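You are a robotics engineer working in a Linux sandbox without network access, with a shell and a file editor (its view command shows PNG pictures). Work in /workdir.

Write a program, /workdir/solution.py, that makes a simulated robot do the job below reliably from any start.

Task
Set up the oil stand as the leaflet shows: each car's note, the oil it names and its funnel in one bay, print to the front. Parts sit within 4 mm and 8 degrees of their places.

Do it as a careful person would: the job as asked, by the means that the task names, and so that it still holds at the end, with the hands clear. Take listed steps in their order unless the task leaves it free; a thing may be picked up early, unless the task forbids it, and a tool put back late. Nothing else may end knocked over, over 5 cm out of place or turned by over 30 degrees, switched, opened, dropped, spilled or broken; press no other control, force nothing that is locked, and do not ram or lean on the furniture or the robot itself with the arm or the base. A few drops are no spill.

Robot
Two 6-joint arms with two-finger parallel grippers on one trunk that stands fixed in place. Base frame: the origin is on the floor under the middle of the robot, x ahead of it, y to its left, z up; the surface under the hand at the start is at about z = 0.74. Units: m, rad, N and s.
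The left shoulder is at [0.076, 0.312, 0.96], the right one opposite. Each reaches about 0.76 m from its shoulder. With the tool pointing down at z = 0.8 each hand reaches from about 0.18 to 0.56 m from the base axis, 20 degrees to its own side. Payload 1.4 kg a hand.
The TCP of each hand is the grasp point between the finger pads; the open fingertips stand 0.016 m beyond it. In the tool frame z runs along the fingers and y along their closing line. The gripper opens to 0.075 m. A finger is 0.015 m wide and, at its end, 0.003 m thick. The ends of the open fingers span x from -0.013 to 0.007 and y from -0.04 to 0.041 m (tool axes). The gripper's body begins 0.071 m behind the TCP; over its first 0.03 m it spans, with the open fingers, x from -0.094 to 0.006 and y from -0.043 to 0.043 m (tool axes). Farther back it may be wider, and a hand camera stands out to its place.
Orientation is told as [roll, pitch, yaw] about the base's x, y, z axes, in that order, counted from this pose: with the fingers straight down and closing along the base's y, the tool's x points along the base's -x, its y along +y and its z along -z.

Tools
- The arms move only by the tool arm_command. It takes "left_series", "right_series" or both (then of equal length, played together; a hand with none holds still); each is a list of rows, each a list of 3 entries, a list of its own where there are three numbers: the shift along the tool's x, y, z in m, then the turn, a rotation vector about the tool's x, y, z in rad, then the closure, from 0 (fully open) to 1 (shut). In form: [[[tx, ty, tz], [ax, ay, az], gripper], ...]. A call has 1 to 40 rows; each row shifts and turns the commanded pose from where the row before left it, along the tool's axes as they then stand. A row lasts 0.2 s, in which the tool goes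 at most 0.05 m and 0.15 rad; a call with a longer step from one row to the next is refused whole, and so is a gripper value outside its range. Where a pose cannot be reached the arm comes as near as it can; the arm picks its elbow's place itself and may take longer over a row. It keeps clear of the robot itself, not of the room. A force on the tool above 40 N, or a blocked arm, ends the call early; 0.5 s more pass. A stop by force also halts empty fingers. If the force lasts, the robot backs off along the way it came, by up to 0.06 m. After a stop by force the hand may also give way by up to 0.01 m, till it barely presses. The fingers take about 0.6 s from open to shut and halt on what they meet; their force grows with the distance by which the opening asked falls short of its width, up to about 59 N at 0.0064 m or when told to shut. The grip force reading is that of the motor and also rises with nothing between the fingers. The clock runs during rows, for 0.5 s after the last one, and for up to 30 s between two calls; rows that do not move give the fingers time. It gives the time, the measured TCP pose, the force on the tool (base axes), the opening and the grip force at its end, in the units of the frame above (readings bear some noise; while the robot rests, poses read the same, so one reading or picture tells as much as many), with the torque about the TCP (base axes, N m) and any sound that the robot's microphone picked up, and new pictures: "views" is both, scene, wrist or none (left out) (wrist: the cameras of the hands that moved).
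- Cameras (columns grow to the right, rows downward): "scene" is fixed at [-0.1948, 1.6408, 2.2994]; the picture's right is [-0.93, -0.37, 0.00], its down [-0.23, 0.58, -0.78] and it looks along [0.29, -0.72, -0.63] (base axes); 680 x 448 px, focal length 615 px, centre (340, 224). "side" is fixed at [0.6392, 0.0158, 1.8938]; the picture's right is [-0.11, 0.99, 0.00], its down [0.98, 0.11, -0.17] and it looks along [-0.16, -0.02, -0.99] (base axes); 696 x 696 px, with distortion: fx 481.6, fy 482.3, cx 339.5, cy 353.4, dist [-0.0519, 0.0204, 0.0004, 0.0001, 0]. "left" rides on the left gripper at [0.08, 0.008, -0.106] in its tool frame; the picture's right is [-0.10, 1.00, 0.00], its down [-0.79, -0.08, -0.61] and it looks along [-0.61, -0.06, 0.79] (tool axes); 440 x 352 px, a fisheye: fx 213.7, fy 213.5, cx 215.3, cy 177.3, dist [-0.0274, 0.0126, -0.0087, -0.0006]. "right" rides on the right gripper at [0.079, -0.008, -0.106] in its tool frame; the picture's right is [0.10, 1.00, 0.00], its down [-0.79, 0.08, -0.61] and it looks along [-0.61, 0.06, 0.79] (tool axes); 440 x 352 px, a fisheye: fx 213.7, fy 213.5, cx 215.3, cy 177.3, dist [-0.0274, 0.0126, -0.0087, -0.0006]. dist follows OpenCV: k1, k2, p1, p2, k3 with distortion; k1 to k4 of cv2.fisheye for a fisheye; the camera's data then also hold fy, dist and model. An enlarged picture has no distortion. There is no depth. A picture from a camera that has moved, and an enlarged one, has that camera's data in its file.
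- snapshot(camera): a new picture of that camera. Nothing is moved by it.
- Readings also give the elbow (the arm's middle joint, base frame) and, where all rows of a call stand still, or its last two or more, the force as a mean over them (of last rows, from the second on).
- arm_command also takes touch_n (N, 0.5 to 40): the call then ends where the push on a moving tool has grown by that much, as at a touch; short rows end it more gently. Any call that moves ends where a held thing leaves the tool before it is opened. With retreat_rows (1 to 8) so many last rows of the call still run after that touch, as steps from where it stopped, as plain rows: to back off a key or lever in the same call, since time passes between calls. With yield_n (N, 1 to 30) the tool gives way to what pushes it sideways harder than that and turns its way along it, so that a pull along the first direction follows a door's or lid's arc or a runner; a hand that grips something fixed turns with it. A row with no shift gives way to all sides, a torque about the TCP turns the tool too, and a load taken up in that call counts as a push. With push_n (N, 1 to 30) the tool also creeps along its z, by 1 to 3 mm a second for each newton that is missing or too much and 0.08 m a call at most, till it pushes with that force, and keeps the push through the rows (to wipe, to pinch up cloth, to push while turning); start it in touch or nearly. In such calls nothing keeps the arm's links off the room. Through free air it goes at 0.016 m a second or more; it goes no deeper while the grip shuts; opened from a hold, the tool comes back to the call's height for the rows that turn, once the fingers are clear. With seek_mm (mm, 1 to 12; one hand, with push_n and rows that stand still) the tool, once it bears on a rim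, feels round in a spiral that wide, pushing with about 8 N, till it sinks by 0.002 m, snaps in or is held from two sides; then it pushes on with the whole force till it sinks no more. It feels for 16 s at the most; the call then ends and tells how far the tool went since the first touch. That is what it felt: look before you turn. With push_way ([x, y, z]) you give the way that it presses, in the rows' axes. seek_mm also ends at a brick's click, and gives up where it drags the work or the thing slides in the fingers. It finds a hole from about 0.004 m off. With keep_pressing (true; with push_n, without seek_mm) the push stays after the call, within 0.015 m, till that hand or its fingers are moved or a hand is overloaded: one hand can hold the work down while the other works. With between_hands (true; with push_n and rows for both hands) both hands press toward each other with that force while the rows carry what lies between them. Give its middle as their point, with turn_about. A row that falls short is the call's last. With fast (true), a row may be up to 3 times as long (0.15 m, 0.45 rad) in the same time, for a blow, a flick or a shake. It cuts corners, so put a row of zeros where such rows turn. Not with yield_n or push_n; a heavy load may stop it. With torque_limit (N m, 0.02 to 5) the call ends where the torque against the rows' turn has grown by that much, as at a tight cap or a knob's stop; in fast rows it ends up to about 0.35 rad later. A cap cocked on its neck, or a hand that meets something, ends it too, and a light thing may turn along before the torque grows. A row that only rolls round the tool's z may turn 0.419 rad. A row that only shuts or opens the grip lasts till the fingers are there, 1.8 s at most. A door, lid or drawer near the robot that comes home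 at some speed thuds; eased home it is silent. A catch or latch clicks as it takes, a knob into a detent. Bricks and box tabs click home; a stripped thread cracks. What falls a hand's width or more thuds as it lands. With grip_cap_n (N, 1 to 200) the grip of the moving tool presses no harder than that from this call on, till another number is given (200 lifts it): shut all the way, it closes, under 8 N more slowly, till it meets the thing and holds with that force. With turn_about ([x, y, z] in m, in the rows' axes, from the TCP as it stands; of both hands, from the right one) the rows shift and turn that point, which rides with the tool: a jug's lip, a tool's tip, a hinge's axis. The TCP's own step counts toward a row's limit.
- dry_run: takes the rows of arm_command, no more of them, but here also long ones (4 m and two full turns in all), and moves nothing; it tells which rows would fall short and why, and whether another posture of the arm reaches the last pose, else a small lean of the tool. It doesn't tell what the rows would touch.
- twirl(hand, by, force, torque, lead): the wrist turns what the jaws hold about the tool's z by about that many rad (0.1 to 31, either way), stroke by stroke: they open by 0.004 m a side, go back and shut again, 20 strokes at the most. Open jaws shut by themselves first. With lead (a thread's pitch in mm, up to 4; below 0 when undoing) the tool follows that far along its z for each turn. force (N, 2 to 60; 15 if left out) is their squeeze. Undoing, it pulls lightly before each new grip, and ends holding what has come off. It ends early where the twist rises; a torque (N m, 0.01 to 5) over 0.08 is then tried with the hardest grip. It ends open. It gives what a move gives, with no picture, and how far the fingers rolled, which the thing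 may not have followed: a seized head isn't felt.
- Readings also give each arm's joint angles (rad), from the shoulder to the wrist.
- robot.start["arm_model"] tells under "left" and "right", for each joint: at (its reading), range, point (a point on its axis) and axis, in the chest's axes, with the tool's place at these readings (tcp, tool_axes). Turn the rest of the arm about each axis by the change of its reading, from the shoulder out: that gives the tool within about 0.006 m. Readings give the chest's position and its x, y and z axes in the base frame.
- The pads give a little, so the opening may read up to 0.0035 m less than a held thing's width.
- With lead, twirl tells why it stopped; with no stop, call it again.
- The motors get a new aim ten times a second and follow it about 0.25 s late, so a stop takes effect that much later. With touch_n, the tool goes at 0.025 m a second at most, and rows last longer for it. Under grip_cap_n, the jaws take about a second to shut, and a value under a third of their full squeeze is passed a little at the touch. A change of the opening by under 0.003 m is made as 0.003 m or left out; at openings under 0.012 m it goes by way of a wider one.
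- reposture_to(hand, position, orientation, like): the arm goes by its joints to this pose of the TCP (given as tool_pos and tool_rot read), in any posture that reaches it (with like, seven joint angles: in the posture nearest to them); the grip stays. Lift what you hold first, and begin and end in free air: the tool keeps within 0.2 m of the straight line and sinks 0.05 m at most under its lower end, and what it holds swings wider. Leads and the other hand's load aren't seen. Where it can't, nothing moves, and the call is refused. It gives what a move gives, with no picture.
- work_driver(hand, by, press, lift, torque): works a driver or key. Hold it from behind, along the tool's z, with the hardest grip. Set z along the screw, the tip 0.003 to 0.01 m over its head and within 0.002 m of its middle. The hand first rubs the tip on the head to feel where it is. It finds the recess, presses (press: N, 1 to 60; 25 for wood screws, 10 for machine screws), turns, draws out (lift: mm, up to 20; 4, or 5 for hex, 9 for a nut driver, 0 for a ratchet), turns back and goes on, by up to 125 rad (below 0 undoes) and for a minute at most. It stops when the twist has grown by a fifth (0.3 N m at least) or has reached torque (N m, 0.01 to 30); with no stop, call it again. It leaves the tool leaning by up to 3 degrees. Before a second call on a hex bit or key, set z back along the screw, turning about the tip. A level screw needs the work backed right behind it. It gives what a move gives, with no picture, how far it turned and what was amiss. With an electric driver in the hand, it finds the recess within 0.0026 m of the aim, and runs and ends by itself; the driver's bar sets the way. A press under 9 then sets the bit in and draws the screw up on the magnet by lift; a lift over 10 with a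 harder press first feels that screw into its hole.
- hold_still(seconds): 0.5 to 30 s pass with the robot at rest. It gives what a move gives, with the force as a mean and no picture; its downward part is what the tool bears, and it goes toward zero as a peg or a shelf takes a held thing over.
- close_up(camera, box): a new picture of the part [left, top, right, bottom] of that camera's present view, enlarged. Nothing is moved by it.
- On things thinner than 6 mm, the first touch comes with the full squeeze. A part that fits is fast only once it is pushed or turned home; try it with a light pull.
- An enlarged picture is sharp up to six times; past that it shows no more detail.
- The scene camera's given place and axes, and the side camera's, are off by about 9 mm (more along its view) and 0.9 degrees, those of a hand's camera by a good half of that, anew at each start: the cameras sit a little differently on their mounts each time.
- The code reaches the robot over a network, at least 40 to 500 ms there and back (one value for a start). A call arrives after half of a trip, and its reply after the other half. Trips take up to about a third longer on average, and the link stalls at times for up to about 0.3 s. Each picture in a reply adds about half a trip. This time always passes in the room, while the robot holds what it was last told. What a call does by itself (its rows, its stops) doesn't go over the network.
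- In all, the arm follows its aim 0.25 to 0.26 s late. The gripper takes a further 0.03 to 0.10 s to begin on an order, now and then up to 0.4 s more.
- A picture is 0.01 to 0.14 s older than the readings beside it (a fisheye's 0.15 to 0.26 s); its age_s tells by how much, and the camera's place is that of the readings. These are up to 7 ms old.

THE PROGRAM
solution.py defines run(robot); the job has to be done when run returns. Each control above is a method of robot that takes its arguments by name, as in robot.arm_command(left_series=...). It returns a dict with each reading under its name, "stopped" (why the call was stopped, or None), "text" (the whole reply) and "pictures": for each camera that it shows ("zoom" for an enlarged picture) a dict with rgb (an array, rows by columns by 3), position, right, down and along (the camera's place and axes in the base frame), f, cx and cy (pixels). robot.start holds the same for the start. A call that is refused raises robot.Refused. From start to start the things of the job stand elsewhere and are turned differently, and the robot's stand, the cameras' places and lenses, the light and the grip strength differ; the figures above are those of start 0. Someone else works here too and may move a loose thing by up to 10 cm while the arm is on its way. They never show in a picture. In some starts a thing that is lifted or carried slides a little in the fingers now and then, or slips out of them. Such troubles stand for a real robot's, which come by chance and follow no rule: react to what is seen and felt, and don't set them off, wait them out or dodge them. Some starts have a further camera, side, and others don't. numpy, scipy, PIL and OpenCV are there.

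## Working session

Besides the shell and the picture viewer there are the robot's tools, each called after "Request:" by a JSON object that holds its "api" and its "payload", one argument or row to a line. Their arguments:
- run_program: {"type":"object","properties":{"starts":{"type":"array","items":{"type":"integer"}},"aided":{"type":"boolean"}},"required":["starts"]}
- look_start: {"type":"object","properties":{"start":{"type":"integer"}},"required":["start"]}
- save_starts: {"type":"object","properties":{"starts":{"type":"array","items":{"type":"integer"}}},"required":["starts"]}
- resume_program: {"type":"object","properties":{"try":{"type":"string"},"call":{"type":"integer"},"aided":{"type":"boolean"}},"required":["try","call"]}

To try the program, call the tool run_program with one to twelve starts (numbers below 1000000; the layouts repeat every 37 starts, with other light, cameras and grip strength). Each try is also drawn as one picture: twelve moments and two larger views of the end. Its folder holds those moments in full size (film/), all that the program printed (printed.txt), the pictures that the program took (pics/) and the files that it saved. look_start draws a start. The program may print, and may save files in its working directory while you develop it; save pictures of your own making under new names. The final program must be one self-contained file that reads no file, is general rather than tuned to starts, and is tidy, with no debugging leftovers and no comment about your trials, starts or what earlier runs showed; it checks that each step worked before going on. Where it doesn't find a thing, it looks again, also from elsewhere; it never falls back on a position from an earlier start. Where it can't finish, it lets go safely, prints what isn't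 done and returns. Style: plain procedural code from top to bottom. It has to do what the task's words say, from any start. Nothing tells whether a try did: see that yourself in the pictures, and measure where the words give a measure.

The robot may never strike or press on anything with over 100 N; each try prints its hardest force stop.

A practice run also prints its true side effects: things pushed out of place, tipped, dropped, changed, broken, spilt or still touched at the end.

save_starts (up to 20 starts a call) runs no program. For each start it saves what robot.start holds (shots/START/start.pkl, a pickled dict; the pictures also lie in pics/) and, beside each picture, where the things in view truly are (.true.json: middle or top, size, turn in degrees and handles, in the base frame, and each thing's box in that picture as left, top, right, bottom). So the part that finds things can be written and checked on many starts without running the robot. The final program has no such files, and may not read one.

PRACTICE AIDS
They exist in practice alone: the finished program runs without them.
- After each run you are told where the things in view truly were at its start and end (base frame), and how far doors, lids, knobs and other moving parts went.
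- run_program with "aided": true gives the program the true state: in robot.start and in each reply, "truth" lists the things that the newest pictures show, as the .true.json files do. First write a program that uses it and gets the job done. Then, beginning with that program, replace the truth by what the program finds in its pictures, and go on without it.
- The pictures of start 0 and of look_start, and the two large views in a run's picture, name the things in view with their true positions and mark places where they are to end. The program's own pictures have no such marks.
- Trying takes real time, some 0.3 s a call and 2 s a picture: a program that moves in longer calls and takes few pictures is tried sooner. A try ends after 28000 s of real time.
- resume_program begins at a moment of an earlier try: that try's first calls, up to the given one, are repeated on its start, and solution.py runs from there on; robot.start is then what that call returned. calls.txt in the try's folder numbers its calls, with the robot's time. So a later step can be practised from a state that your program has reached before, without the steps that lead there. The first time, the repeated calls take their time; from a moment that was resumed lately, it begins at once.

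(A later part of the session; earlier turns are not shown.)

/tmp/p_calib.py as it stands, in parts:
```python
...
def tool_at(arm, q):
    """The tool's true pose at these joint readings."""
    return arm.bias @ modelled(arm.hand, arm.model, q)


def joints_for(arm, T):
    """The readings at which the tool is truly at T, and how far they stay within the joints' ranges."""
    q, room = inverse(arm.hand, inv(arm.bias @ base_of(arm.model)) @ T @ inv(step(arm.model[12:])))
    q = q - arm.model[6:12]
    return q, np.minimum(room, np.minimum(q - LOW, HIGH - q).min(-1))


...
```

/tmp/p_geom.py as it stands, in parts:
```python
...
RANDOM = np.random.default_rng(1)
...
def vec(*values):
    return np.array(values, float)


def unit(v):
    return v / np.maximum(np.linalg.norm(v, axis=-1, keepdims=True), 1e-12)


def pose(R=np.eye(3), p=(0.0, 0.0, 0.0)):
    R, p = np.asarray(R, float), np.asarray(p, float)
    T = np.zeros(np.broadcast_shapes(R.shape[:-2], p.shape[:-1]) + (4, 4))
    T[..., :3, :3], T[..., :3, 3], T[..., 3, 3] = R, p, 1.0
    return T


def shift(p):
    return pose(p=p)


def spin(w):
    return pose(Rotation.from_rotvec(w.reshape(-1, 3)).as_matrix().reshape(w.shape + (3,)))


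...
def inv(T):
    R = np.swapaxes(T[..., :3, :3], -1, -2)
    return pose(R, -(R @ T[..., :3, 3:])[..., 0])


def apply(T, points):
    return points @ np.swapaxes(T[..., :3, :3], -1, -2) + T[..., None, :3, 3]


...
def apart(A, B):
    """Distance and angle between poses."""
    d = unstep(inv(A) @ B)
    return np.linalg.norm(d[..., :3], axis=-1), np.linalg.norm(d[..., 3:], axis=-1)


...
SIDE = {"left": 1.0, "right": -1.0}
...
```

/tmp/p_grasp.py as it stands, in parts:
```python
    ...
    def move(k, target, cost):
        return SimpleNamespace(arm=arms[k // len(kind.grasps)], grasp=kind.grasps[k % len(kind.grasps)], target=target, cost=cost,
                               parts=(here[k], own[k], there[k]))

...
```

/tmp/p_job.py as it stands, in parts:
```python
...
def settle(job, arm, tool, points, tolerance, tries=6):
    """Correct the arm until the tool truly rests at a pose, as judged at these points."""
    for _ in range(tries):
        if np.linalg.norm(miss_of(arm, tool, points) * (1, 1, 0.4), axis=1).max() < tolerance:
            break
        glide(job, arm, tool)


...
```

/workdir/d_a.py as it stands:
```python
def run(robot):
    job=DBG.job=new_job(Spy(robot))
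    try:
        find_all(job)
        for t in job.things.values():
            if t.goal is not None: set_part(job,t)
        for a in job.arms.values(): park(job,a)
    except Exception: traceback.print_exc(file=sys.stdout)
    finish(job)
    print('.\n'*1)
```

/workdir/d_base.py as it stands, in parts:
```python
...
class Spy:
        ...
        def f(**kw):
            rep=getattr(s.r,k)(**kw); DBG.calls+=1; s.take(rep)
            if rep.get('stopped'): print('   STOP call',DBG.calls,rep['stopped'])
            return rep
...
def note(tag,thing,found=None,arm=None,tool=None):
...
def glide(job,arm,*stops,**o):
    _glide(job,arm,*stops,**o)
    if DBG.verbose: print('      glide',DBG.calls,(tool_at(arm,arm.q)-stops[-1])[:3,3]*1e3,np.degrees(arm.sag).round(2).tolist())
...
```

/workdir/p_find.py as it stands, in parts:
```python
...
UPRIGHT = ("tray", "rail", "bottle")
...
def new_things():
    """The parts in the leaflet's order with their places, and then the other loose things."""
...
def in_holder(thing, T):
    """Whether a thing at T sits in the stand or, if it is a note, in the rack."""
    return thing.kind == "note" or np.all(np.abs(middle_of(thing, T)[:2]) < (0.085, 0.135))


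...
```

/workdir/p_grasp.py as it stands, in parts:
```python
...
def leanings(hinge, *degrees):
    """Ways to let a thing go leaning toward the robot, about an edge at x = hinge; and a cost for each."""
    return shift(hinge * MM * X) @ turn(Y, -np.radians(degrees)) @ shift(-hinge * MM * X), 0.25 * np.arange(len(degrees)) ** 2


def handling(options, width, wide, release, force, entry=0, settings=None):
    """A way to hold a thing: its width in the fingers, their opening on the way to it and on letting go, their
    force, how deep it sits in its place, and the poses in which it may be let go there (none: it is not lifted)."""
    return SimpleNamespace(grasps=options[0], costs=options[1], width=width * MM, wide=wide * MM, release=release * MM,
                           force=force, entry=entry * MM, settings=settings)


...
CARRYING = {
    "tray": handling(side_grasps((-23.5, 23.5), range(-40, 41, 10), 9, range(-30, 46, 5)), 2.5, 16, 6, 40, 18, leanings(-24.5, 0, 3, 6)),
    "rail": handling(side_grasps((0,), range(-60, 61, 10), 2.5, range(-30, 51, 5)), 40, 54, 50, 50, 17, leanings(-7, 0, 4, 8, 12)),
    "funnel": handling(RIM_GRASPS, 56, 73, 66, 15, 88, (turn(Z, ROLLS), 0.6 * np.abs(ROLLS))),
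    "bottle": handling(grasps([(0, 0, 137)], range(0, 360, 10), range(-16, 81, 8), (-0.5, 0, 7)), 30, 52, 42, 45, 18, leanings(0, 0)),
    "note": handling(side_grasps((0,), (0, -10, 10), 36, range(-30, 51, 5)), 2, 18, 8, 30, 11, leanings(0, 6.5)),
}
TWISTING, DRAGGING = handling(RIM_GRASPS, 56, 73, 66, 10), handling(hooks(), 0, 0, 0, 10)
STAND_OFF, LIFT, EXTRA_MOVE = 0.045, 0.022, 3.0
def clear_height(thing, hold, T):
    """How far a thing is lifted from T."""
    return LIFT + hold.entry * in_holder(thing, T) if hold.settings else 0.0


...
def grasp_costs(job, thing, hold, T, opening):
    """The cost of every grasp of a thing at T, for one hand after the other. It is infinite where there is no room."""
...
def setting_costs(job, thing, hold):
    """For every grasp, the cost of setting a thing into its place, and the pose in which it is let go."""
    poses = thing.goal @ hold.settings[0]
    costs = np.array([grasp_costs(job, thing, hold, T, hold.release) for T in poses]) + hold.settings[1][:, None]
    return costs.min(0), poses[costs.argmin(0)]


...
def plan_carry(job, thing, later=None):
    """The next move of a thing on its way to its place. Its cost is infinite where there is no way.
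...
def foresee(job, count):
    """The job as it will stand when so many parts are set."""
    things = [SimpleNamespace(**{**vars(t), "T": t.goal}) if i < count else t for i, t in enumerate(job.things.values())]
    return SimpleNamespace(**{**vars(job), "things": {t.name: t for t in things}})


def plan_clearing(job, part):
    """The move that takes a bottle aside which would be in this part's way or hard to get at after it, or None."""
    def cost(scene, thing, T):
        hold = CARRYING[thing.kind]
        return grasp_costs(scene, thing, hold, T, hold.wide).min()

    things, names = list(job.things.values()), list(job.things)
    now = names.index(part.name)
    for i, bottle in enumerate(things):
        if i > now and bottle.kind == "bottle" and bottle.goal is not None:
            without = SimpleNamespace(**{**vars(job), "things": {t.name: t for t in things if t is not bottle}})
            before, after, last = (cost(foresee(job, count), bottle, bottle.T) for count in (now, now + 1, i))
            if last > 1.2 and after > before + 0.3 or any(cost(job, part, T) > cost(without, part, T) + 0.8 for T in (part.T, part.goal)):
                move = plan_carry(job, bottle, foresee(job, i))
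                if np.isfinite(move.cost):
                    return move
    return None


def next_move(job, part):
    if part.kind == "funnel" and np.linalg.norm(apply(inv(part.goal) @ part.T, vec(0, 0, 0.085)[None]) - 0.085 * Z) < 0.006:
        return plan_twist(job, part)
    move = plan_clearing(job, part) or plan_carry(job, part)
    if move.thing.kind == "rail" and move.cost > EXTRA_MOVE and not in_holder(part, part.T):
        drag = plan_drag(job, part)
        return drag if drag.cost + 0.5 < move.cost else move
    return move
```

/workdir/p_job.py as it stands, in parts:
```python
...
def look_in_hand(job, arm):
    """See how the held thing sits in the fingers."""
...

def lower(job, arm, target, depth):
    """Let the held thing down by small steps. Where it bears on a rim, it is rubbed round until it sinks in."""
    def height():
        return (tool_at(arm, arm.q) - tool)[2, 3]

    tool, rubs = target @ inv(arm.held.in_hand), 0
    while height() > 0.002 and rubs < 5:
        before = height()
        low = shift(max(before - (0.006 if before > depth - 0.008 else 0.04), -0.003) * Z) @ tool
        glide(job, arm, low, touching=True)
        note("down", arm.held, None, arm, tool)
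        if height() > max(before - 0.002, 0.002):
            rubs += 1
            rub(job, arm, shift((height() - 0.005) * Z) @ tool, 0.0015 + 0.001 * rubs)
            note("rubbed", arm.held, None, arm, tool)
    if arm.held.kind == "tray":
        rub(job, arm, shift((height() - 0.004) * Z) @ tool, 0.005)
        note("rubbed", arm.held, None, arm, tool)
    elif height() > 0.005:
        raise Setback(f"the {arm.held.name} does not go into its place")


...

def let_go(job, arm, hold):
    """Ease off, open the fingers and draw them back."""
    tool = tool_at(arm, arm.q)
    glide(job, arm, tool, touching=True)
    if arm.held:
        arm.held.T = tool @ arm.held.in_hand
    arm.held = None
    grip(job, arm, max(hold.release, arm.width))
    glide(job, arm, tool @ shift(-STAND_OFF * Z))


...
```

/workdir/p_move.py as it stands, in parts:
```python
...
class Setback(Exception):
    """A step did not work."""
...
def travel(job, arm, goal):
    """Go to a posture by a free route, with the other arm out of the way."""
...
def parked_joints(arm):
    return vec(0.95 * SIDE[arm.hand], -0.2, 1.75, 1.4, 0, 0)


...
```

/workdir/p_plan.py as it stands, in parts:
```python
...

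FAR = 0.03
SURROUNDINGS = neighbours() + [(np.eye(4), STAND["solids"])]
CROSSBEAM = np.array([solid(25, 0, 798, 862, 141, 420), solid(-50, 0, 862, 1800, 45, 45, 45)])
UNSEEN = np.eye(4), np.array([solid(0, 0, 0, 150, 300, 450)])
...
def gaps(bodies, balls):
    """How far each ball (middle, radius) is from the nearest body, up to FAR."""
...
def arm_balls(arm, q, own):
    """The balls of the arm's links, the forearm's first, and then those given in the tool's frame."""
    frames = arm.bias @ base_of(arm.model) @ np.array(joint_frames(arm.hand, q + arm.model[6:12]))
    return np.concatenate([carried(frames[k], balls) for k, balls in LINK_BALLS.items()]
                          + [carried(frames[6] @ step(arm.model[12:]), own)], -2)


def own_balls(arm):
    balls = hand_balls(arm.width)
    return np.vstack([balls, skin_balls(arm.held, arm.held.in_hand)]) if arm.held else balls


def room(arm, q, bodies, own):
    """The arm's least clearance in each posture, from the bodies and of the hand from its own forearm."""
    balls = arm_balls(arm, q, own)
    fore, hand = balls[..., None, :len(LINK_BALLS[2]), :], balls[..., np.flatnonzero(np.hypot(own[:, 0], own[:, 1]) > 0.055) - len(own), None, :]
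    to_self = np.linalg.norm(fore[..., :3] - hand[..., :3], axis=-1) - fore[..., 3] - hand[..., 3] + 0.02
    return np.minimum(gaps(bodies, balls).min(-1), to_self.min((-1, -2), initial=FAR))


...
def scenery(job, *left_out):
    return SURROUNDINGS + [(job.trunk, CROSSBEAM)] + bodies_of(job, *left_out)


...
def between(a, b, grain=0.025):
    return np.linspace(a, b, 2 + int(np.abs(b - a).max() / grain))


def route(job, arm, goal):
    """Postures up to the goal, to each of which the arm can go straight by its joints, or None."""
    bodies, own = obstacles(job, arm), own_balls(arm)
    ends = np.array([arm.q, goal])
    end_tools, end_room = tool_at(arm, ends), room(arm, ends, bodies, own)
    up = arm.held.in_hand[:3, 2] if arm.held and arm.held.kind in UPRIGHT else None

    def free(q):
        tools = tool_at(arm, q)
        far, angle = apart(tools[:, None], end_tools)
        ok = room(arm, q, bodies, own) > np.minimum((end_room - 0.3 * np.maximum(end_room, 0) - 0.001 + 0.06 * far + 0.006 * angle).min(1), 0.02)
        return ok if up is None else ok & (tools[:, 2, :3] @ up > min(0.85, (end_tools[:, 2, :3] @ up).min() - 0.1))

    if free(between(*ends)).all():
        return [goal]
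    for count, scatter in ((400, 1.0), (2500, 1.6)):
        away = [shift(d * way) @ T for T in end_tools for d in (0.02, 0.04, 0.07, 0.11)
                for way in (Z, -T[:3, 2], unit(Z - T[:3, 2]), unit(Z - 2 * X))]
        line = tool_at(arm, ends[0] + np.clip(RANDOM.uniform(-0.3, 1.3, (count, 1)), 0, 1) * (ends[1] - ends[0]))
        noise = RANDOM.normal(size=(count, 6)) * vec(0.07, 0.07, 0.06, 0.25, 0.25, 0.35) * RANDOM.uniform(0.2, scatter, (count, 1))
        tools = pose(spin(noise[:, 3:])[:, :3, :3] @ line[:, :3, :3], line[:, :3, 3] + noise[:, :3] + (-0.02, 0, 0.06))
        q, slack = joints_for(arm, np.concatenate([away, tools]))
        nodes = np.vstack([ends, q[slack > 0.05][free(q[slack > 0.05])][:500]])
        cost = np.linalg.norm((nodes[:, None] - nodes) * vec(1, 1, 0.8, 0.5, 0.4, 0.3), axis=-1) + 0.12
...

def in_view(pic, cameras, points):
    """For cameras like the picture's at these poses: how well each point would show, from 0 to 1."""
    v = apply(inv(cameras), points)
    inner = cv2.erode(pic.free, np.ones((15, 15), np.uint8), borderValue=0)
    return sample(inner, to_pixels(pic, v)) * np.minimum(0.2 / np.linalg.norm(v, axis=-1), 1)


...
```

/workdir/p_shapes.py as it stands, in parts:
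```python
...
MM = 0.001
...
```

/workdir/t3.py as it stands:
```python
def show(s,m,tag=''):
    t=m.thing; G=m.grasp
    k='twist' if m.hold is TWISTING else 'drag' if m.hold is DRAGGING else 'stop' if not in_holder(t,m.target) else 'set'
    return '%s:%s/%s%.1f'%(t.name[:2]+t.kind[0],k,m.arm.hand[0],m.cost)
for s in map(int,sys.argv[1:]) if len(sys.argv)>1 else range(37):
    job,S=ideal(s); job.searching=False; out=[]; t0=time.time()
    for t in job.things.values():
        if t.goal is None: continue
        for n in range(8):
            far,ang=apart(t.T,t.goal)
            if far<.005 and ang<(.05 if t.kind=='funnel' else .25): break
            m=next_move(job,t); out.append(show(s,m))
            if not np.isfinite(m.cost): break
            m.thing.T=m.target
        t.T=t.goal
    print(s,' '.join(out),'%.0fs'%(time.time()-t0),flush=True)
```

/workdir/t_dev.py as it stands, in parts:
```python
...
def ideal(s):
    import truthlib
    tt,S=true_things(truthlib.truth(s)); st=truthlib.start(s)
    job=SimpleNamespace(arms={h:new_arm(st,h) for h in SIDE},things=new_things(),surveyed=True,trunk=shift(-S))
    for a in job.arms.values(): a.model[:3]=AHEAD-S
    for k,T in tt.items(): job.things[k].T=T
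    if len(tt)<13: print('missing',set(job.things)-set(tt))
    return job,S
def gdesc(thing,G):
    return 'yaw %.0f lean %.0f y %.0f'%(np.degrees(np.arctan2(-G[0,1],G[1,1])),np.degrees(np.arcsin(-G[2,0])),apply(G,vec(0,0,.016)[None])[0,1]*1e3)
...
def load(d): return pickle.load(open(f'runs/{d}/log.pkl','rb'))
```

View /workdir/start0/pics/000_side.png

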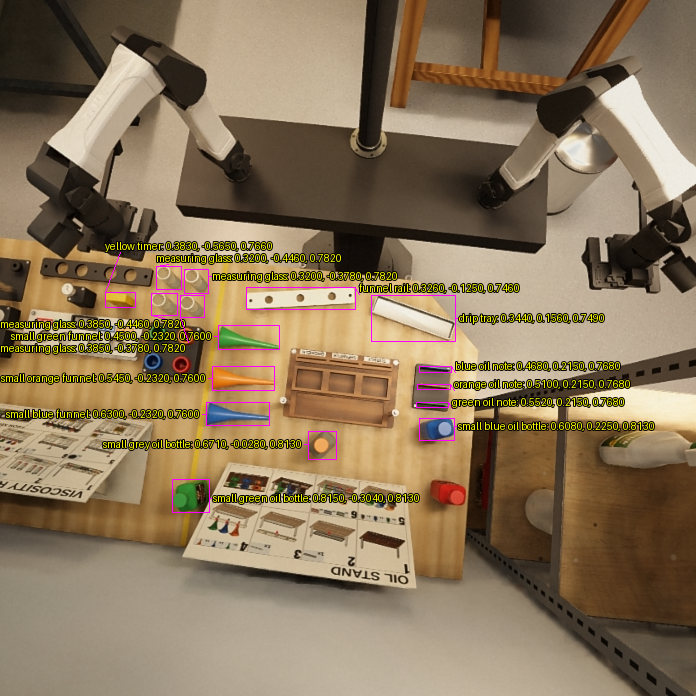

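```bash
cd /workdir && cat >> t_dev.py <<'EOF'
def state(d,call):
    D=pickle.loads(pickle.load(open(f'runs/{d}/states.pkl','rb'))[call]); job=SimpleNamespace(**D); f=new_things()
    for k,t in job.things.items(): t.form=f[k].form
    return job
def nearest(job,arm,q,own=None):
    own=own_balls(arm) if own is None else own
    names=['bench','rig','shelf','leaf','leaf0','leaf2','leaf20','stand','beam']+[o.name for o in job.things.values() if o.T is not None and not (arm.held and o.name==arm.held.name)]
    b=arm_balls(arm,q,own); g=np.array([gaps([B],b) for B in scenery(job,arm.held)]); i=np.unravel_index(g.argmin(),g.shape)
    return '%.1f %s %s room %.1f'%(g.min()*1e3,names[i[0]],i[1] if i[1]<13 else (own[i[1]-13]*1e3).round(),1e3*room(arm,q,scenery(job,arm.held),own))
EOF
cat > t4.py <<'EOF'
job=state('021_start17',194)
t=job.things['orange funnel']; m=next_move(job,t); arm=m.arm; print(m.cost,arm.hand,gdesc(t,m.grasp))
arm.held=t; t.in_hand=inv(m.grasp); arm.width=.0533
arm.q=joints_for(arm,shift(.022*Z)@t.T@m.grasp)[0]
goal,sl=joints_for(arm,shift(.11*Z)@m.target@m.grasp); print(np.degrees(arm.q),np.degrees(goal),sl)
print(nearest(job,arm,arm.q),nearest(job,arm,goal))
for i in range(4):
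    t0=time.time(); r=route(job,arm,goal); print(r and np.degrees(r),time.time()-t0)
EOF
./mk t4.py
```

```text
2.1697502730825313 right yaw 100 lean 85 y 12
[  3.41  44.22  86.75  58.63  -4.51 -90.22] [ 46.66  27.48 101.32 -32.18  -6.85   0.96] 0.9389273716814814
19.1 bench [12.  4. 33.  0.] room 19.1 22.7 funnel rail [138.  -5.  20.   0.] room 22.7
None 19.56561827659607
None 17.320977687835693
None 18.998281240463257
None 20.96038246154785
```

```bash
cd /workdir && cat > t4.py <<'EOF'
job=state('021_start17',194)
t=job.things['orange funnel']; m=next_move(job,t); arm=m.arm; print(m.cost,arm.hand,gdesc(t,m.grasp),job.searching)
arm.held=t; t.in_hand=inv(m.grasp); arm.width=.0533
arm.q=joints_for(arm,shift(.022*Z)@t.T@m.grasp)[0]
goal,sl=joints_for(arm,shift(.11*Z)@m.target@m.grasp); print(np.degrees(arm.q),np.degrees(goal),sl)
for q in np.linspace(arm.q,goal,12): print(tool_at(arm,q)[:3,3]*1e3,nearest(job,arm,q))
for name,T in (('s',tool_at(arm,arm.q)),('g',tool_at(arm,goal))):
  for d in (.02,.04,.07,.11,.16):
    q,sl=joints_for(arm,shift(d*Z)@T); print(name,d,sl,nearest(job,arm,q))
print(len(own_balls(arm)))
EOF
./mk t4.py
```

```text
2.1697502730825313 right yaw 100 lean 85 y 12 False
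[  3.41  44.22  86.75  58.63  -4.51 -90.22] [ 46.66  27.48 101.32 -32.18  -6.85   0.96] 0.9389273716814814
[  11.96 -299.56   53.24] 19.1 bench [12.  4. 33.  0.] room 19.1
[  32.1  -270.39   56.55] 14.6 stand [137.  -1.  23.   0.] room 14.6
[  50.2  -239.06   63.24] -1.3 stand [138.   4.  22.   0.] room -1.3
[  65.81 -205.75   73.38] -2.4 stand [137.  -1.  23.   0.] room -2.4
[  78.48 -170.71   87.06] -4.6 stand [62.  6. 18.  0.] room -4.6
[  87.72 -134.32  104.36] -5.3 stand [ 42. -11.  -2.   0.] room -5.3
[ 93.05 -97.05 125.35] -5.6 funnel rail [ 34.  -5. -13.   0.] room -5.6
[ 93.97 -59.54 150.03] -4.6 funnel rail [51. -6.  0.  0.] room -4.6
[ 90.03 -22.57 178.29] -4.9 funnel rail [75. -6.  3.  0.] room -4.9
[ 80.88  12.94 209.94] -5.5 funnel rail [97. -2. 23.  0.] room -5.5
[ 66.31  45.95 244.63] -1.0 funnel rail [138.   5.  13.   0.] room -1.0
[ 46.31  75.33 281.86] 22.7 funnel rail [138.  -5.  20.   0.] room 22.7
s 0.02 0.44936729172909073 30.0 bench 0 room 30.0
s 0.04 0.3885571097316689 30.0 bench 0 room 30.0
s 0.07 0.28976795113482834 30.0 bench 0 room 30.0
s 0.11 0.14890447025240472 30.0 bench 0 room 30.0
s 0.16 -0.04691735526521934 30.0 bench 0 room 30.0
g 0.02 1.0096204912093307 30.0 bench 0 room 30.0
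g 0.04 1.0815624522289473 30.0 bench 0 room 30.0
g 0.07 1.1454775525683116 30.0 bench 0 room 30.0
g 0.11 1.1270371009574458 30.0 bench 0 room 30.0
g 0.16 0.9484864046464354 30.0 bench 0 room 30.0
358
```

```bash
cd /workdir && python - <<'EOF'
s=open('p_plan.py').read()
a=s.index("    for count, scatter in ((400, 1.0), (2500, 1.6)):")
b=s.index("def in_view(")
new='''    for count, scatter in ((400, 1.0), (1500, 1.3), (2500, 1.8)):
        away = [shift(d * way) @ T for T in end_tools for d in (0.02, 0.04, 0.07, 0.11)
                for way in (Z, -T[:3, 2], unit(Z - T[:3, 2]), unit(Z - 2 * X))]
        line = tool_at(arm, ends[0] + np.clip(RANDOM.uniform(-0.3, 1.3, (count, 1)), 0, 1) * (ends[1] - ends[0]))
        noise = RANDOM.normal(size=(count, 6)) * vec(0.07, 0.07, 0.06, 0.25, 0.25, 0.35) * RANDOM.uniform(0.2, scatter, (count, 1))
        tools = pose(spin(noise[:, 3:])[:, :3, :3] @ line[:, :3, :3], line[:, :3, 3] + noise[:, :3] + (-0.02, 0, 0.08))
        q, slack = joints_for(arm, np.concatenate([away, tools]))
        nodes = np.vstack([ends, q[slack > 0.05][free(q[slack > 0.05])][:400]])
        length = np.linalg.norm((nodes[:, None] - nodes) * JOINT_WEIGHTS, axis=-1)
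        cost, checked = length + 0.12, np.zeros(length.shape, bool)
        for _ in range(count // 8):
            before = dijkstra(cost, indices=1, return_predecessors=True)[1]
            if before[0] < 0:
                break
            chain = [0]
            while chain[-1] != 1:
                chain.append(before[chain[-1]])
            for i, j in zip(chain, chain[1:]):
                q = between(nodes[i], nodes[j])
                bad = [] if checked[i, j] else q[~free(q)]
                checked[i, j] = checked[j, i] = True
                if len(bad):
                    far = np.linalg.norm((nodes - bad[len(bad) // 2]) * JOINT_WEIGHTS, axis=1)
                    cost += 0.15 * np.exp((length - far - far[:, None]) / 0.03) * ~checked
                    cost[i, j] = cost[j, i] = 0
                    break
            else:
                return list(nodes[chain[1:]])
    return None


'''
s=s[:a]+new+s[b:]
s=s.replace("FAR = 0.03\n","FAR = 0.03\nJOINT_WEIGHTS = vec(1, 1, 0.8, 0.5, 0.4, 0.3)\n")
s=s.replace('''    """Postures up to the goal, to each of which the arm can go straight by its joints, or None."""''','''    """Postures up to the goal, to each of which the arm can go straight by its joints, or None.

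    The shortest chain through random postures is checked; a spot that is not free makes all ways near it dearer."""''')
open('p_plan.py','w').write(s)
EOF
cat > t5.py <<'EOF'
# offline: whole sequence with routes
def tag(m):
    t=m.thing
    k='twist' if m.hold is TWISTING else 'drag' if m.hold is DRAGGING else 'stop' if not in_holder(t,m.target) else 'set'
    return '%s:%s/%s%.1f'%(t.name[:2]+t.kind[0],k,m.arm.hand[0],m.cost)
def go(job,arm,q):
    t0=time.time(); r=route(job,arm,q); arm.q=q; dt=time.time()-t0
    return 'X' if r is None else '%d%s'%(len(r),'(%.0fs)'%dt if dt>2.5 else '')
for s in map(int,sys.argv[1:]) if len(sys.argv)>1 else range(37):
    job,S=ideal(s); job.searching=False; out=[]; t0=time.time()
    for a in job.arms.values(): a.q=parked_joints(a)
    for t in job.things.values():
        if t.goal is None: continue
        for n in range(8):
            far,ang=apart(t.T,t.goal)
            if far<.005 and ang<(.05 if t.kind=='funnel' else .25): break
            m=next_move(job,t); o=tag(m)
            if not np.isfinite(m.cost): out.append(o); break
            arm,th,h=m.arm,m.thing,m.hold; r=[]
            for a in job.arms.values():
                if a is not arm and np.abs(a.q-parked_joints(a)).max()>.01: r.append('p'+go(job,a,parked_joints(a)))
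            arm.width=h.wide; r.append(go(job,arm,joints_for(arm,th.T@m.grasp@shift(-STAND_OFF*Z))[0]))
            if h.settings:
                arm.held=th; th.in_hand=inv(m.grasp); arm.width=h.width
                arm.q=joints_for(arm,shift(clear_height(th,h,th.T)*Z)@th.T@m.grasp)[0]
                r.append(go(job,arm,joints_for(arm,shift(clear_height(th,h,m.target)*Z)@m.target@m.grasp)[0])); arm.held=None
            arm.width=h.release; arm.q=joints_for(arm,m.target@m.grasp@shift(-STAND_OFF*Z))[0]
            th.T=m.target; out.append(o+'['+','.join(r)+']')
        t.T=t.goal
    print(s,' '.join(out),'%.0fs'%(time.time()-t0),flush=True)
EOF
(./mk t5.py 17 0 1 2 > v/o1.txt 2>&1 &) ; ./mk t5.py 8 14 32 3; sleep 5; cat v/o1.txt
```

```text
8 drt:stop/l4.4[2,3] drt:set/l0.6[1,3] fur:set/l5.0[2,3] orf:set/r2.1[p2,1,3] orf:twist/l0.1[p2,3] blf:set/linf grf:set/r2.0[p2,2,3] grb:set/l0.6[p1,2,3] blb:set/r1.3[p2,1,4(10s)] grb:stop/r3.6[2,2] grb:set/r0.4[1,2] orn:set/l1.2[p1,2,2] bln:set/l1.7[1,3] grn:set/l2.6[3,4] 71s
14 drt:set/l1.9[2,2] fur:set/l0.5[1,2] orf:set/r2.4[p2,1,3] orf:twist/l0.2[p2,2] blf:set/linf grb:stop/r4.3[p2,1,4(6s)] grf:set/r1.9[1,3] grb:set/l0.4[p1,1,1] blb:set/l0.9[3,4(6s)] grb:set/r0.4[p3,1,2] orn:set/l0.9[p1,2,3] bln:set/l1.7[1,3] grn:set/l2.6[2,4] 50s
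32 drt:set/l2.4[2,2] fur:set/l1.6[2,2] blb:stop/l3.9[2,3(3s)] orf:set/r2.3[p2,1,3] orf:twist/l0.2[p2,2] blf:set/r5.3[p2,2,3] blf:twist/r3.1[3] blf:twist/l0.3[p1,2] grf:set/r3.2[p2,2,3] grf:twist/r0.3[2] grb:set/l0.4[p1,1,2] blb:set/l0.4[1,1] grb:set/r0.6[p1,1,2] orn:set/l0.5[p1,2,2] bln:set/l1.8[1,3] grn:set/l2.9[3,4] 47s
3 drt:set/l0.3[1,2] fur:drag/l0.6[1] fur:set/l0.3[1,3] orf:set/r2.2[p2,2,3] orf:twist/l0.1[p2,2] blf:set/r1.3[p1,2,3] blf:twist/l0.1[p1,2] grf:set/r2.5[p1,2,3] grf:twist/l0.2[p1,2] grb:stop/l3.7[2,3] grb:set/l0.4[1,1] blb:set/l0.5[1,4] grb:stop/l4.2[2,4(10s)] grb:set/r0.4[p1,1,2] orn:set/l0.4[p1,2,2] bln:set/l2.6[1,3] grn:set/l2.8[2,4] 71s
17 drt:set/l0.4[2,3] fur:set/l0.3[1,2] orf:set/r2.1[p3,1,4] orf:twist/l0.1[p2,2] blf:set/r1.3[p2,2,3] blf:twist/r0.2[1] grf:set/r1.5[2,3] grf:twist/r0.2[3] grb:set/l0.8[p1,1,2] blb:set/l0.4[2,4(7s)] grb:set/r1.2[p2,2,2] orn:set/l0.5[p2,2,2] bln:set/l1.9[1,3] grn:set/l2.6[2,4] 51s
0 drt:set/r2.1[1,3] fur:set/l2.2[p2,1,2] orf:set/r2.2[p2,1,3] orf:twist/l0.2[p2,2] grb:stop/r4.1[p2,1,3] blf:set/r2.6[1,2] blf:twist/r1.0[3] grf:set/r1.7[2,3] grb:set/l0.4[p1,1,1] blb:stop/l3.7[2,3] blb:set/r0.5[p1,1,2] grb:set/r1.2[2,3(4s)] orn:set/l0.7[p1,2,2] bln:set/l1.7[1,3] grn:set/l2.7[2,4] 50s
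1 grb:stop/l4.4[2,2] drt:set/l0.4[2,2] fur:drag/r1.0[p2,2] fur:set/l0.4[p1,1,4] orf:set/r2.1[p2,1,4] orf:twist/l0.1[p2,2] blf:set/r1.3[p2,2,3] blf:twist/r0.2[1] grf:set/r1.5[2,3] grf:twist/r0.2[3] grb:set/l0.4[p1,2,2] blb:set/l0.4[2,4(4s)] grb:set/r0.4[p2,1,3] orn:set/l0.5[p1,3,2] bln:set/l1.9[1,3] grn:set/l2.6[2,4] 68s
2 drt:set/l1.7[1,3] fur:set/l0.5[1,2] blb:stop/l3.8[1,3] orf:set/r2.2[p2,1,3] orf:twist/l0.2[p2,3] blf:set/r1.9[p2,1,4] blf:twist/r0.4[2] grf:set/r1.9[2,3] grb:set/r1.0[2,4(5s)] blb:set/r0.4[1,1] grb:set/r0.7[3,4] orn:set/l0.9[p2,2,3] bln:set/l1.7[1,3] grn:set/l2.6[3,4] 51s
```

```bash
cd /workdir && python - <<'EOF'
s=open('p_job.py').read()
a=s.index("def lower(")
b=s.index("def let_go(")
new='''def lower(job, arm, tool, rim):
    """Let the held thing down past a rim, which is so high over the tool's goal. On the rim it is rubbed about."""
    def height():
        return (tool_at(arm, arm.q) - tool)[2, 3]

    zigzag = vec((0.7, 0, 0), (-1, 0, 0), (1, 0.7, 0), (-1, 0.7, 0), (1, -0.7, 0), (-1, -0.7, 0), (0, 0, 0))
    for reach in (0, 0.004, 0.006, 0.008):
        if reach:
            glide(job, arm, *(shift(reach * zigzag + (rim - 0.006) * Z) @ tool), pace=0.1, touching=True)
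        glide(job, arm, shift((rim - 0.008) * Z) @ tool, pace=0.2, touching=True)
        note("down %d" % (reach * 1000), arm.held, None, arm, tool)
        if height() < rim - 0.0035:
            return
    raise Setback(f"the {arm.held.name} does not go into its place")


def place(job, arm, hold, target):
    """Set the held thing down. Into a tight place it goes with one corner first, which is then drawn to the walls."""
    thing, rim = arm.held, hold.entry * in_holder(arm.held, target)
    corner, tilt, inward = hold.tipping * (rim > 0) * vec((1, SIDE[arm.hand], 1), (SIDE[arm.hand], 1, 1), (1, SIDE[arm.hand], 1))
    tipped = target @ shift(corner) @ spin(tilt) @ shift(-corner)
    entry, hover = shift(inward) @ tipped, shift(inward + (rim + 0.008) * Z) @ tipped
    travel(job, arm, joints_for(arm, shift(clear_height(thing, hold, target) * Z) @ target @ inv(thing.in_hand))[0])
    skin = thing.form["skin"]
    for _ in range(2):
        look_in_hand(job, arm)
        settle(job, arm, hover @ inv(thing.in_hand), -Z, apply(hover, skin[skin[:, 2] < 0.001]), 0.001)
        note("hover", thing, None, arm, hover @ inv(thing.in_hand))
    hand = inv(thing.in_hand)
    if rim:
        lower(job, arm, entry @ hand, rim)
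    pressed = shift(-1.4 * inward - 0.003 * Z)
    glide(job, arm, shift(-0.002 * Z) @ entry @ hand, pace=0.25, touching=True)
    note("bottom", thing, None, arm, entry @ hand)
    if inward.any():
        glide(job, arm, pressed @ tipped @ hand, pace=0.2, touching=True)
        note("drawn", thing, None, arm, tipped @ hand)
        glide(job, arm, pressed @ target @ hand, pace=0.2, touching=True)
        note("level", thing, None, arm, target @ hand)


'''
s=s[:a]+new+s[b:]
open('p_job.py','w').write(s)
s=open('p_grasp.py').read()
s=s.replace('''def handling(options, width, wide, release, force, entry=0, settings=None):''','''def handling(options, width, wide, release, force, entry=0, settings=None, corner=(0, 0, 0), tilt=(0, 0, 0), inward=(0, 0, 0)):''')
s=s.replace('''force=force, entry=entry * MM, settings=settings)''','''force=force, entry=entry * MM, settings=settings, tipping=vec(corner, tilt, inward) * vec(MM, np.pi / 180, MM)[:, None])''')
s=s.replace('''2.5, 16, 6, 40, 18, leanings(-24.5, 0, 3, 6)),''','''2.5, 16, 6, 40, 6,
                     leanings(-24.5, 0, 3, 6), (-24.5, 102.5, 0), (-2.5, -6, 0), (4, -5, 0)),''')
s=s.replace('''2, 18, 8, 30, 11, leanings(0, 6.5)),''','''2, 18, 8, 30, 10.5,
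                     leanings(0, 6.5), (0, 34, 0), (-9, 0, 0), (0, -4, 0)),''')
a=s.index("def plan_clearing("); b=s.index("def next_move(")
s=s[:a]+'''def plan_clearing(job, part):
    """The move that takes a bottle aside which would be in this part's way or hard to get at after it, or None."""
    def taking(scene, thing):
        return grasp_costs(scene, thing, CARRYING[thing.kind], thing.T, CARRYING[thing.kind].wide)

    def effort(left_out):
        scene = SimpleNamespace(**{**vars(job), "things": {n: t for n, t in job.things.items() if n not in left_out}})
        here, there = taking(scene, part), setting_costs(scene, part, CARRYING[part.kind])[0]
        return min((here + there).min(), here.min() + there.min() + EXTRA_MOVE * (1 if part.kind in UPRIGHT else 3), 20)

    names = list(job.things)
    now = names.index(part.name)
    bottles = [t for t in list(job.things.values())[now + 1:] if t.kind == "bottle" and t.goal is not None]
    aside = []
    for bottle in bottles:
        before, after, last = (taking(foresee(job, count), bottle).min() for count in (now, now + 1, names.index(bottle.name)))
        if last > 1.2 and after > before + 0.3:
            aside.append(bottle)
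    if bottles and effort([]) > effort([t.name for t in bottles]) + 0.9:
        aside += sorted(bottles, key=lambda bottle: -effort([t.name for t in bottles if t is not bottle]))[:1]
    moves = (plan_carry(job, bottle, foresee(job, names.index(bottle.name))) for bottle in aside)
    return next((move for move in moves if np.isfinite(move.cost)), None)


'''+s[b:]
open('p_grasp.py','w').write(s)
EOF
(./mk t3.py 8 32 1 > v/o1.txt 2>&1 &) ; ./mk t3.py 14 0 2; sleep 15; cat v/o1.txt; ./mk sol d_base.py d_a.py
```

```text
14 drt:set/l1.8 fur:set/l0.5 orf:set/r2.4 orf:twist/l0.2 grb:stop/r3.6 blf:set/r1.9 blf:twist/r0.4 grb:stop/r4.4 grf:set/r1.9 grb:set/l0.4 blb:set/l0.9 grb:set/r0.4 orn:set/l0.9 bln:set/l1.7 grn:set/l2.6 55s
0 drt:set/r2.1 fur:set/l2.2 orf:set/r2.2 orf:twist/l0.2 grb:stop/r4.1 blf:set/r2.6 blf:twist/r1.0 grf:set/r1.7 grb:set/l0.4 blb:stop/l3.7 blb:set/r0.5 grb:set/r1.2 orn:set/l0.7 bln:set/l1.7 grn:set/l2.7 31s
2 drt:set/l1.6 fur:set/l0.5 blb:stop/l3.8 orf:set/r2.2 orf:twist/l0.2 blf:set/r1.9 blf:twist/r0.4 grf:set/r1.9 grb:set/r1.0 blb:set/r0.4 grb:set/r0.7 orn:set/l0.9 bln:set/l1.7 grn:set/l2.6 30s
8 drt:stop/l4.4 drt:set/l0.6 fur:set/l5.0 orf:set/r2.1 orf:twist/l0.1 grb:stop/r3.6 blf:set/r1.4 blf:twist/r0.1 grf:set/r2.0 grb:set/l0.6 blb:set/r1.3 grb:set/r0.4 orn:set/l1.2 bln:set/l1.7 grn:set/l2.6 59s
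32 drt:set/l2.3 fur:set/l1.6 blb:stop/l3.9 orf:set/r2.3 orf:twist/l0.2 grb:stop/r4.0 blf:set/r2.6 blf:twist/r1.0 grf:set/r3.2 grf:twist/r0.3 grb:set/l0.4 blb:set/l0.4 grb:set/r0.4 orn:set/l0.5 bln:set/l1.8 grn:set/l2.9 40s
```

Request:
{"api": "run_program", "payload": {
  "starts": [17,2],
  "aided": true
}}

```text
start 17: the program ran to its end; ended at 361 s after 118 calls; force stops 0; side effects: stand funnel orange is still touched; picture: runs/022_start17/film.png
truly, at the start (base frame, m): drip tray middle [0.313, 0.047, 0.749], turned -87.0 degrees; funnel rail middle [0.24, 0.057, 0.746], turned -89.0 degrees; orange oil note middle [0.41, 0.265, 0.768], turned -90.0 degrees; small grey oil bottle middle [0.32, 0.25, 0.813], turned 128.0 degrees; small orange funnel middle [0.445, -0.182, 0.76], turned 33.0 degrees; blue oil note middle [0.368, 0.265, 0.768], turned -90.0 degrees; small blue oil bottle middle [0.584, 0.224, 0.813], turned -74.0 degrees; small blue funnel middle [0.53, -0.182, 0.76], turned 33.0 degrees; green oil note middle [0.452, 0.265, 0.768], turned -90.0 degrees; small green oil bottle middle [0.635, -0.309, 0.813], turned 5.0 degrees; small green funnel middle [0.35, -0.182, 0.76], turned 147.0 degrees; measuring glass middle [0.285, -0.396, 0.782], turned -90.0 degrees; measuring glass middle [0.22, -0.396, 0.782], turned -90.0 degrees; green flow cup middle [0.359, -0.396, 0.771], turned -90.0 degrees; measuring glass middle [0.285, -0.328, 0.782], turned -90.0 degrees; dial thermometer middle [0.287, -0.609, 0.791], turned -90.0 degrees
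truly, at the end (base frame, m): drip tray middle [0.487, 0.051, 0.759], turned -90.0 degrees; funnel rail middle [0.485, 0.05, 0.854], turned -90.0 degrees; orange oil note middle [0.41, 0.265, 0.768], turned -90.0 degrees; small grey oil bottle middle [0.32, 0.25, 0.813], turned 128.0 degrees; small orange funnel middle [0.48, 0.125, 0.845], turned -151.0 degrees; blue oil note middle [0.368, 0.265, 0.768], turned -90.0 degrees; small blue oil bottle middle [0.584, 0.224, 0.813], turned -74.0 degrees; small blue funnel middle [0.53, -0.182, 0.76], turned 33.0 degrees; green oil note middle [0.452, 0.265, 0.768], turned -90.0 degrees; small green oil bottle middle [0.635, -0.309, 0.813], turned 5.0 degrees; small green funnel middle [0.35, -0.182, 0.76], turned 147.0 degrees; small red oil bottle middle [0.645, 0.312, 0.813], turned -90.0 degrees; dial thermometer middle [0.287, -0.609, 0.791], turned -90.0 degrees; measuring glass middle [0.22, -0.396, 0.782], turned -90.0 degrees; oil stand leaflet middle [0.743, 0.047, 0.873], turned -90.0 degrees; measuring glass middle [0.285, -0.396, 0.782], turned -90.0 degrees
truly, parts that move: spray bottle trigger turns from 0 (shut) to 20 (open) degrees: -0 at the start, -0 to -0 on the way, -0 at the end
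 r [ 0.1 -1.7  0.1] true [ 49.5  -0.  114. ] yaw -90 tilt 0
PLAN call 86 orange funnel set cost 2.2 right yaw 100 lean 85 y 12 to [ 49.5  78.   33.    0.    0.  -60. ]
 89   280 pre-grasp orange funnel m 0.45/0.83/78 at [   8.6 -236.1   31.2] r [  19.5 -107.6  127.8] true [   9.5 -232.    20. ] yaw 33 tilt 81
 95   294 gripped   orange funnel miss [-2.2 -0.2 -3. ] [0.1 0.4 0. ] w 52.4 F [ 0.4 -0.1 -0.1] g 15
 97   297 in hand   orange funnel m 0.32/0.89/59 at [   7.8 -237.5   52.1] r [  18.6 -107.7  126.7] d [-1.9  0.  -0.3 -0.1  0.6  1.2] stand 0.00 true [  10.5 -232.    44. ] yaw 28 tilt 81
100   312 in hand   orange funnel m 0.54/0.89/60 at [ 44.8  79.1 215. ] r [ -1.    1.9 -60. ] d [-1.7  0.3 -0.  -0.1  1.2  1.2] stand 0.00 true [ 41.5  75.  210. ] yaw -151 tilt 1
101   315 hover     orange funnel miss [ 0.4 -0.1  1. ] [ 0.1 -0.2  0. ] w 52.4 F [ 0.1 -0.1  1.2] g 14
102   316 in hand   orange funnel m 0.54/0.89/60 at [ 45.9  78.1 200.1] r [  0.2  -0.2 -60. ] d [-0.2  0.1  0.1  0.  -0.1 -0.1] stand 0.00 true [ 44.5  74.  196. ] yaw -151 tilt 1
103   319 hover     orange funnel miss [-0.6 -0.1  0.1] [-0.1 -0.1 -0. ] w 52.4 F [ 0.2 -0.3  0.4] g 14
104   321 down 0    orange funnel miss [ 2.3 -0.4 78.9] [-0.2  0.  -0.2] w 52.4 F [-0.3  0.2 -0.2] g 14
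105   324 bottom    orange funnel miss [0.7 1.1 4.1] [ 0.8 -0.8 -0.1] w 52.4 F [-0.1 -0.9  0.9] g 13
109   331 find      orange funnel m 0.57/0.82/69 at [ 45.   79.7 108.2] r [ -0.7  -0.  -59.8] true [ 45.5  76.  105. ] yaw -151 tilt 1
112   346 find      orange funnel m 0.64/0.80/156 at [ 43.   78.5 107.9] r [  0.9  -0.5 -66.5] true [ 45.5  76.  105. ] yaw -151 tilt 1
PLAN call 112 orange funnel twist cost 0.1 left yaw 10 lean 25 y 1 to [49.8 79.4 36.7  0.4 -0.9 -0. ]
115   355 pre-grasp orange funnel m 0.65/0.85/66 at [ 46.5  74.8 103.5] r [  1.7   0.  -60.3] true [ 45.5  76.  105. ] yaw -151 tilt 1
118   361 gripped   orange funnel miss [ 1.2 -0.3  0.1] [ 0.1 -0.   0.2] w 63.4 F [-1.5  0.1  0.9] g 8
Traceback (most recent call last):
  File "solution.py", line 1552, in run
    if t.goal is not None: set_part(job,t)
                           ~~~~~~~~^^^^^^^
  File "solution.py", line 1468, in set_part
    carry_out(job, move)
    ~~~~~~~~~^^^^^^^^^^^
  File "solution.py", line 1442, in carry_out
    take_hold(job, move)
    ~~~~~~~~~^^^^^^^^^^^
  File "solution.py", line 1374, in take_hold
    raise Setback(f"the fingers missed the {thing.name}")
<run_path>.Setback: the fingers missed the orange funnel
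.

start 2: the program ran to its end; ended at 480 s after 174 calls; force stops 0; side effects: stand funnel orange is still touched; picture: runs/022_start2/film.png
truly, at the start (base frame, m): drip tray middle [0.35, 0.108, 0.749], turned -80.0 degrees; funnel rail middle [0.263, -0.059, 0.746], turned -92.0 degrees; orange oil note middle [0.46, 0.215, 0.768], turned -90.0 degrees; small grey oil bottle middle [0.613, -0.103, 0.813], turned 12.0 degrees; small orange funnel middle [0.495, -0.232, 0.76], turned 33.0 degrees; blue oil note middle [0.418, 0.215, 0.768], turned -90.0 degrees; small blue oil bottle middle [0.609, 0.01, 0.813], turned -99.0 degrees; small blue funnel middle [0.58, -0.232, 0.76], turned 33.0 degrees; green oil note middle [0.502, 0.215, 0.768], turned -90.0 degrees; small green oil bottle middle [0.706, -0.282, 0.813], turned -22.0 degrees; small green funnel middle [0.4, -0.232, 0.76], turned 147.0 degrees; measuring glass middle [0.27, -0.446, 0.782], turned -90.0 degrees; measuring glass middle [0.335, -0.446, 0.782], turned -90.0 degrees; measuring glass middle [0.27, -0.378, 0.782], turned -90.0 degrees; measuring glass middle [0.335, -0.378, 0.782], turned -90.0 degrees; yellow timer middle [0.333, -0.565, 0.766], turned -90.0 degrees
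truly, at the end (base frame, m): drip tray middle [0.536, 0.001, 0.759], turned -90.0 degrees; funnel rail middle [0.535, 0.0, 0.854], turned -90.0 degrees; orange oil note middle [0.46, 0.215, 0.768], turned -90.0 degrees; small grey oil bottle middle [0.613, -0.103, 0.813], turned 12.0 degrees; small orange funnel middle [0.536, 0.075, 0.845], turned -79.0 degrees; blue oil note middle [0.418, 0.215, 0.768], turned -90.0 degrees; small blue oil bottle middle [0.298, -0.017, 0.813], turned -149.0 degrees; small blue funnel middle [0.58, -0.232, 0.76], turned 33.0 degrees; green oil note middle [0.502, 0.215, 0.768], turned -90.0 degrees; small green oil bottle middle [0.706, -0.282, 0.813], turned -22.0 degrees; small green funnel middle [0.4, -0.232, 0.76], turned 147.0 degrees; small red oil bottle middle [0.695, 0.262, 0.813], turned -90.0 degrees; oil stand leaflet middle [0.799, 0.006, 0.873], turned -90.0 degrees; measuring glass middle [0.27, -0.446, 0.782], turned -90.0 degrees; measuring glass middle [0.27, -0.378, 0.782], turned -90.0 degrees; measuring glass middle [0.335, -0.446, 0.782], turned -90.0 degrees
truly, parts that move: spray bottle trigger turns from 0 (shut) to 20 (open) degrees: -0 at the start, -0 to -0 on the way, -0 at the end
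 410 find      orange funnel m 0.84/0.87/87 at [ 52.   69.8 104.4] r [2.7 0.9 0.7] true [ 50.5  74.  104. ] yaw -70 tilt 2
149   420 find      orange funnel m 0.70/0.78/172 at [ 49.8  70.  106.7] r [2.6 0.5 0.5] true [ 50.5  74.  104. ] yaw -70 tilt 2
PLAN call 149 orange funnel twist cost 0.1 left yaw -30 lean 30 y -2 to [48.5 81.2 35.3  2.6  0.5  0. ]
153   432 pre-grasp orange funnel m 0.79/0.83/85 at [ 52.5  69.3 103.6] r [ 3.   0.6 18. ] true [ 50.5  74.  104. ] yaw -70 tilt 2
157   439 gripped   orange funnel miss [ 0.4  1.5 -2.1] [ 0.4  0.  -0.2] w 53.2 F [-0.4  0.   0.2] g 9
162   447 find      orange funnel m 0.75/0.87/83 at [ 53.6  67.6 104.6] r [4.4 2.2 2.2] true [ 49.5  74.  104. ] yaw -83 tilt 4
165   459 find      orange funnel m 0.74/0.78/173 at [ 51.3  69.3 107.1] r [ 3.9  2.1 -3.8] true [ 49.5  74.  104. ] yaw -83 tilt 4
PLAN call 165 orange funnel twist cost 0.2 left yaw -30 lean 30 y -2 to [46.8 83.7 35.4  4.   2.   0. ]
169   472 pre-grasp orange funnel m 0.73/0.81/82 at [ 53.4  67.2 104.6] r [4.6 2.1 3.4] true [ 49.5  74.  104. ] yaw -83 tilt 4
173   478 gripped   orange funnel miss [ 2.1 -0.8 -1.7] [-0.1 -0.1 -0.3] w 60.5 F [-1.7  0.4  0.7] g 8
   STOP call 174 stopped in row 3 (left hand): the held thing left the tool; the commanded pose is now the measured one
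Traceback (most recent call last):
  File "solution.py", line 1552, in run
    if t.goal is not None: set_part(job,t)
                           ~~~~~~~~^^^^^^^
  File "solution.py", line 1468, in set_part
    carry_out(job, move)
    ~~~~~~~~~^^^^^^^^^^^
  File "solution.py", line 1448, in carry_out
    glide(job, arm, thing.T @ way @ move.grasp, touching=True)
    ~~~~~^^^^^^^^^^^^^^^^^^^^^^^^^^^^^^^^^^^^^^^^^^^^^^^^^^^^^
  File "solution.py", line 1544, in glide
    _glide(job,arm,*stops,**o)
    ~~~~~~^^^^^^^^^^^^^^^^^^^^
  File "solution.py", line 887, in glide
    follow(job, arm, chains, pace, touching)
    ~~~~~~^^^^^^^^^^^^^^^^^^^^^^^^^^^^^^^^^^
  File "solution.py", line 844, in follow
    send(job, arm, np.concatenate(poses))
    ~~~~^^^^^^^^^^^^^^^^^^^^^^^^^^^^^^^^^
  File "solution.py", line 1537, in send
    try: return _send(job,arm,poses,**o)
                ~~~~~^^^^^^^^^^^^^^^^^^^
  File "solution.py", line 832, in send
    raise Setback(f"the {arm.hand} arm ended early: {reply['stopped'] or 'out of reach'}")
<run_path>.Setback: the left arm ended early: stopped in row 3 (left hand): the held thing left the tool; the commanded pose is now the measured one
.
```

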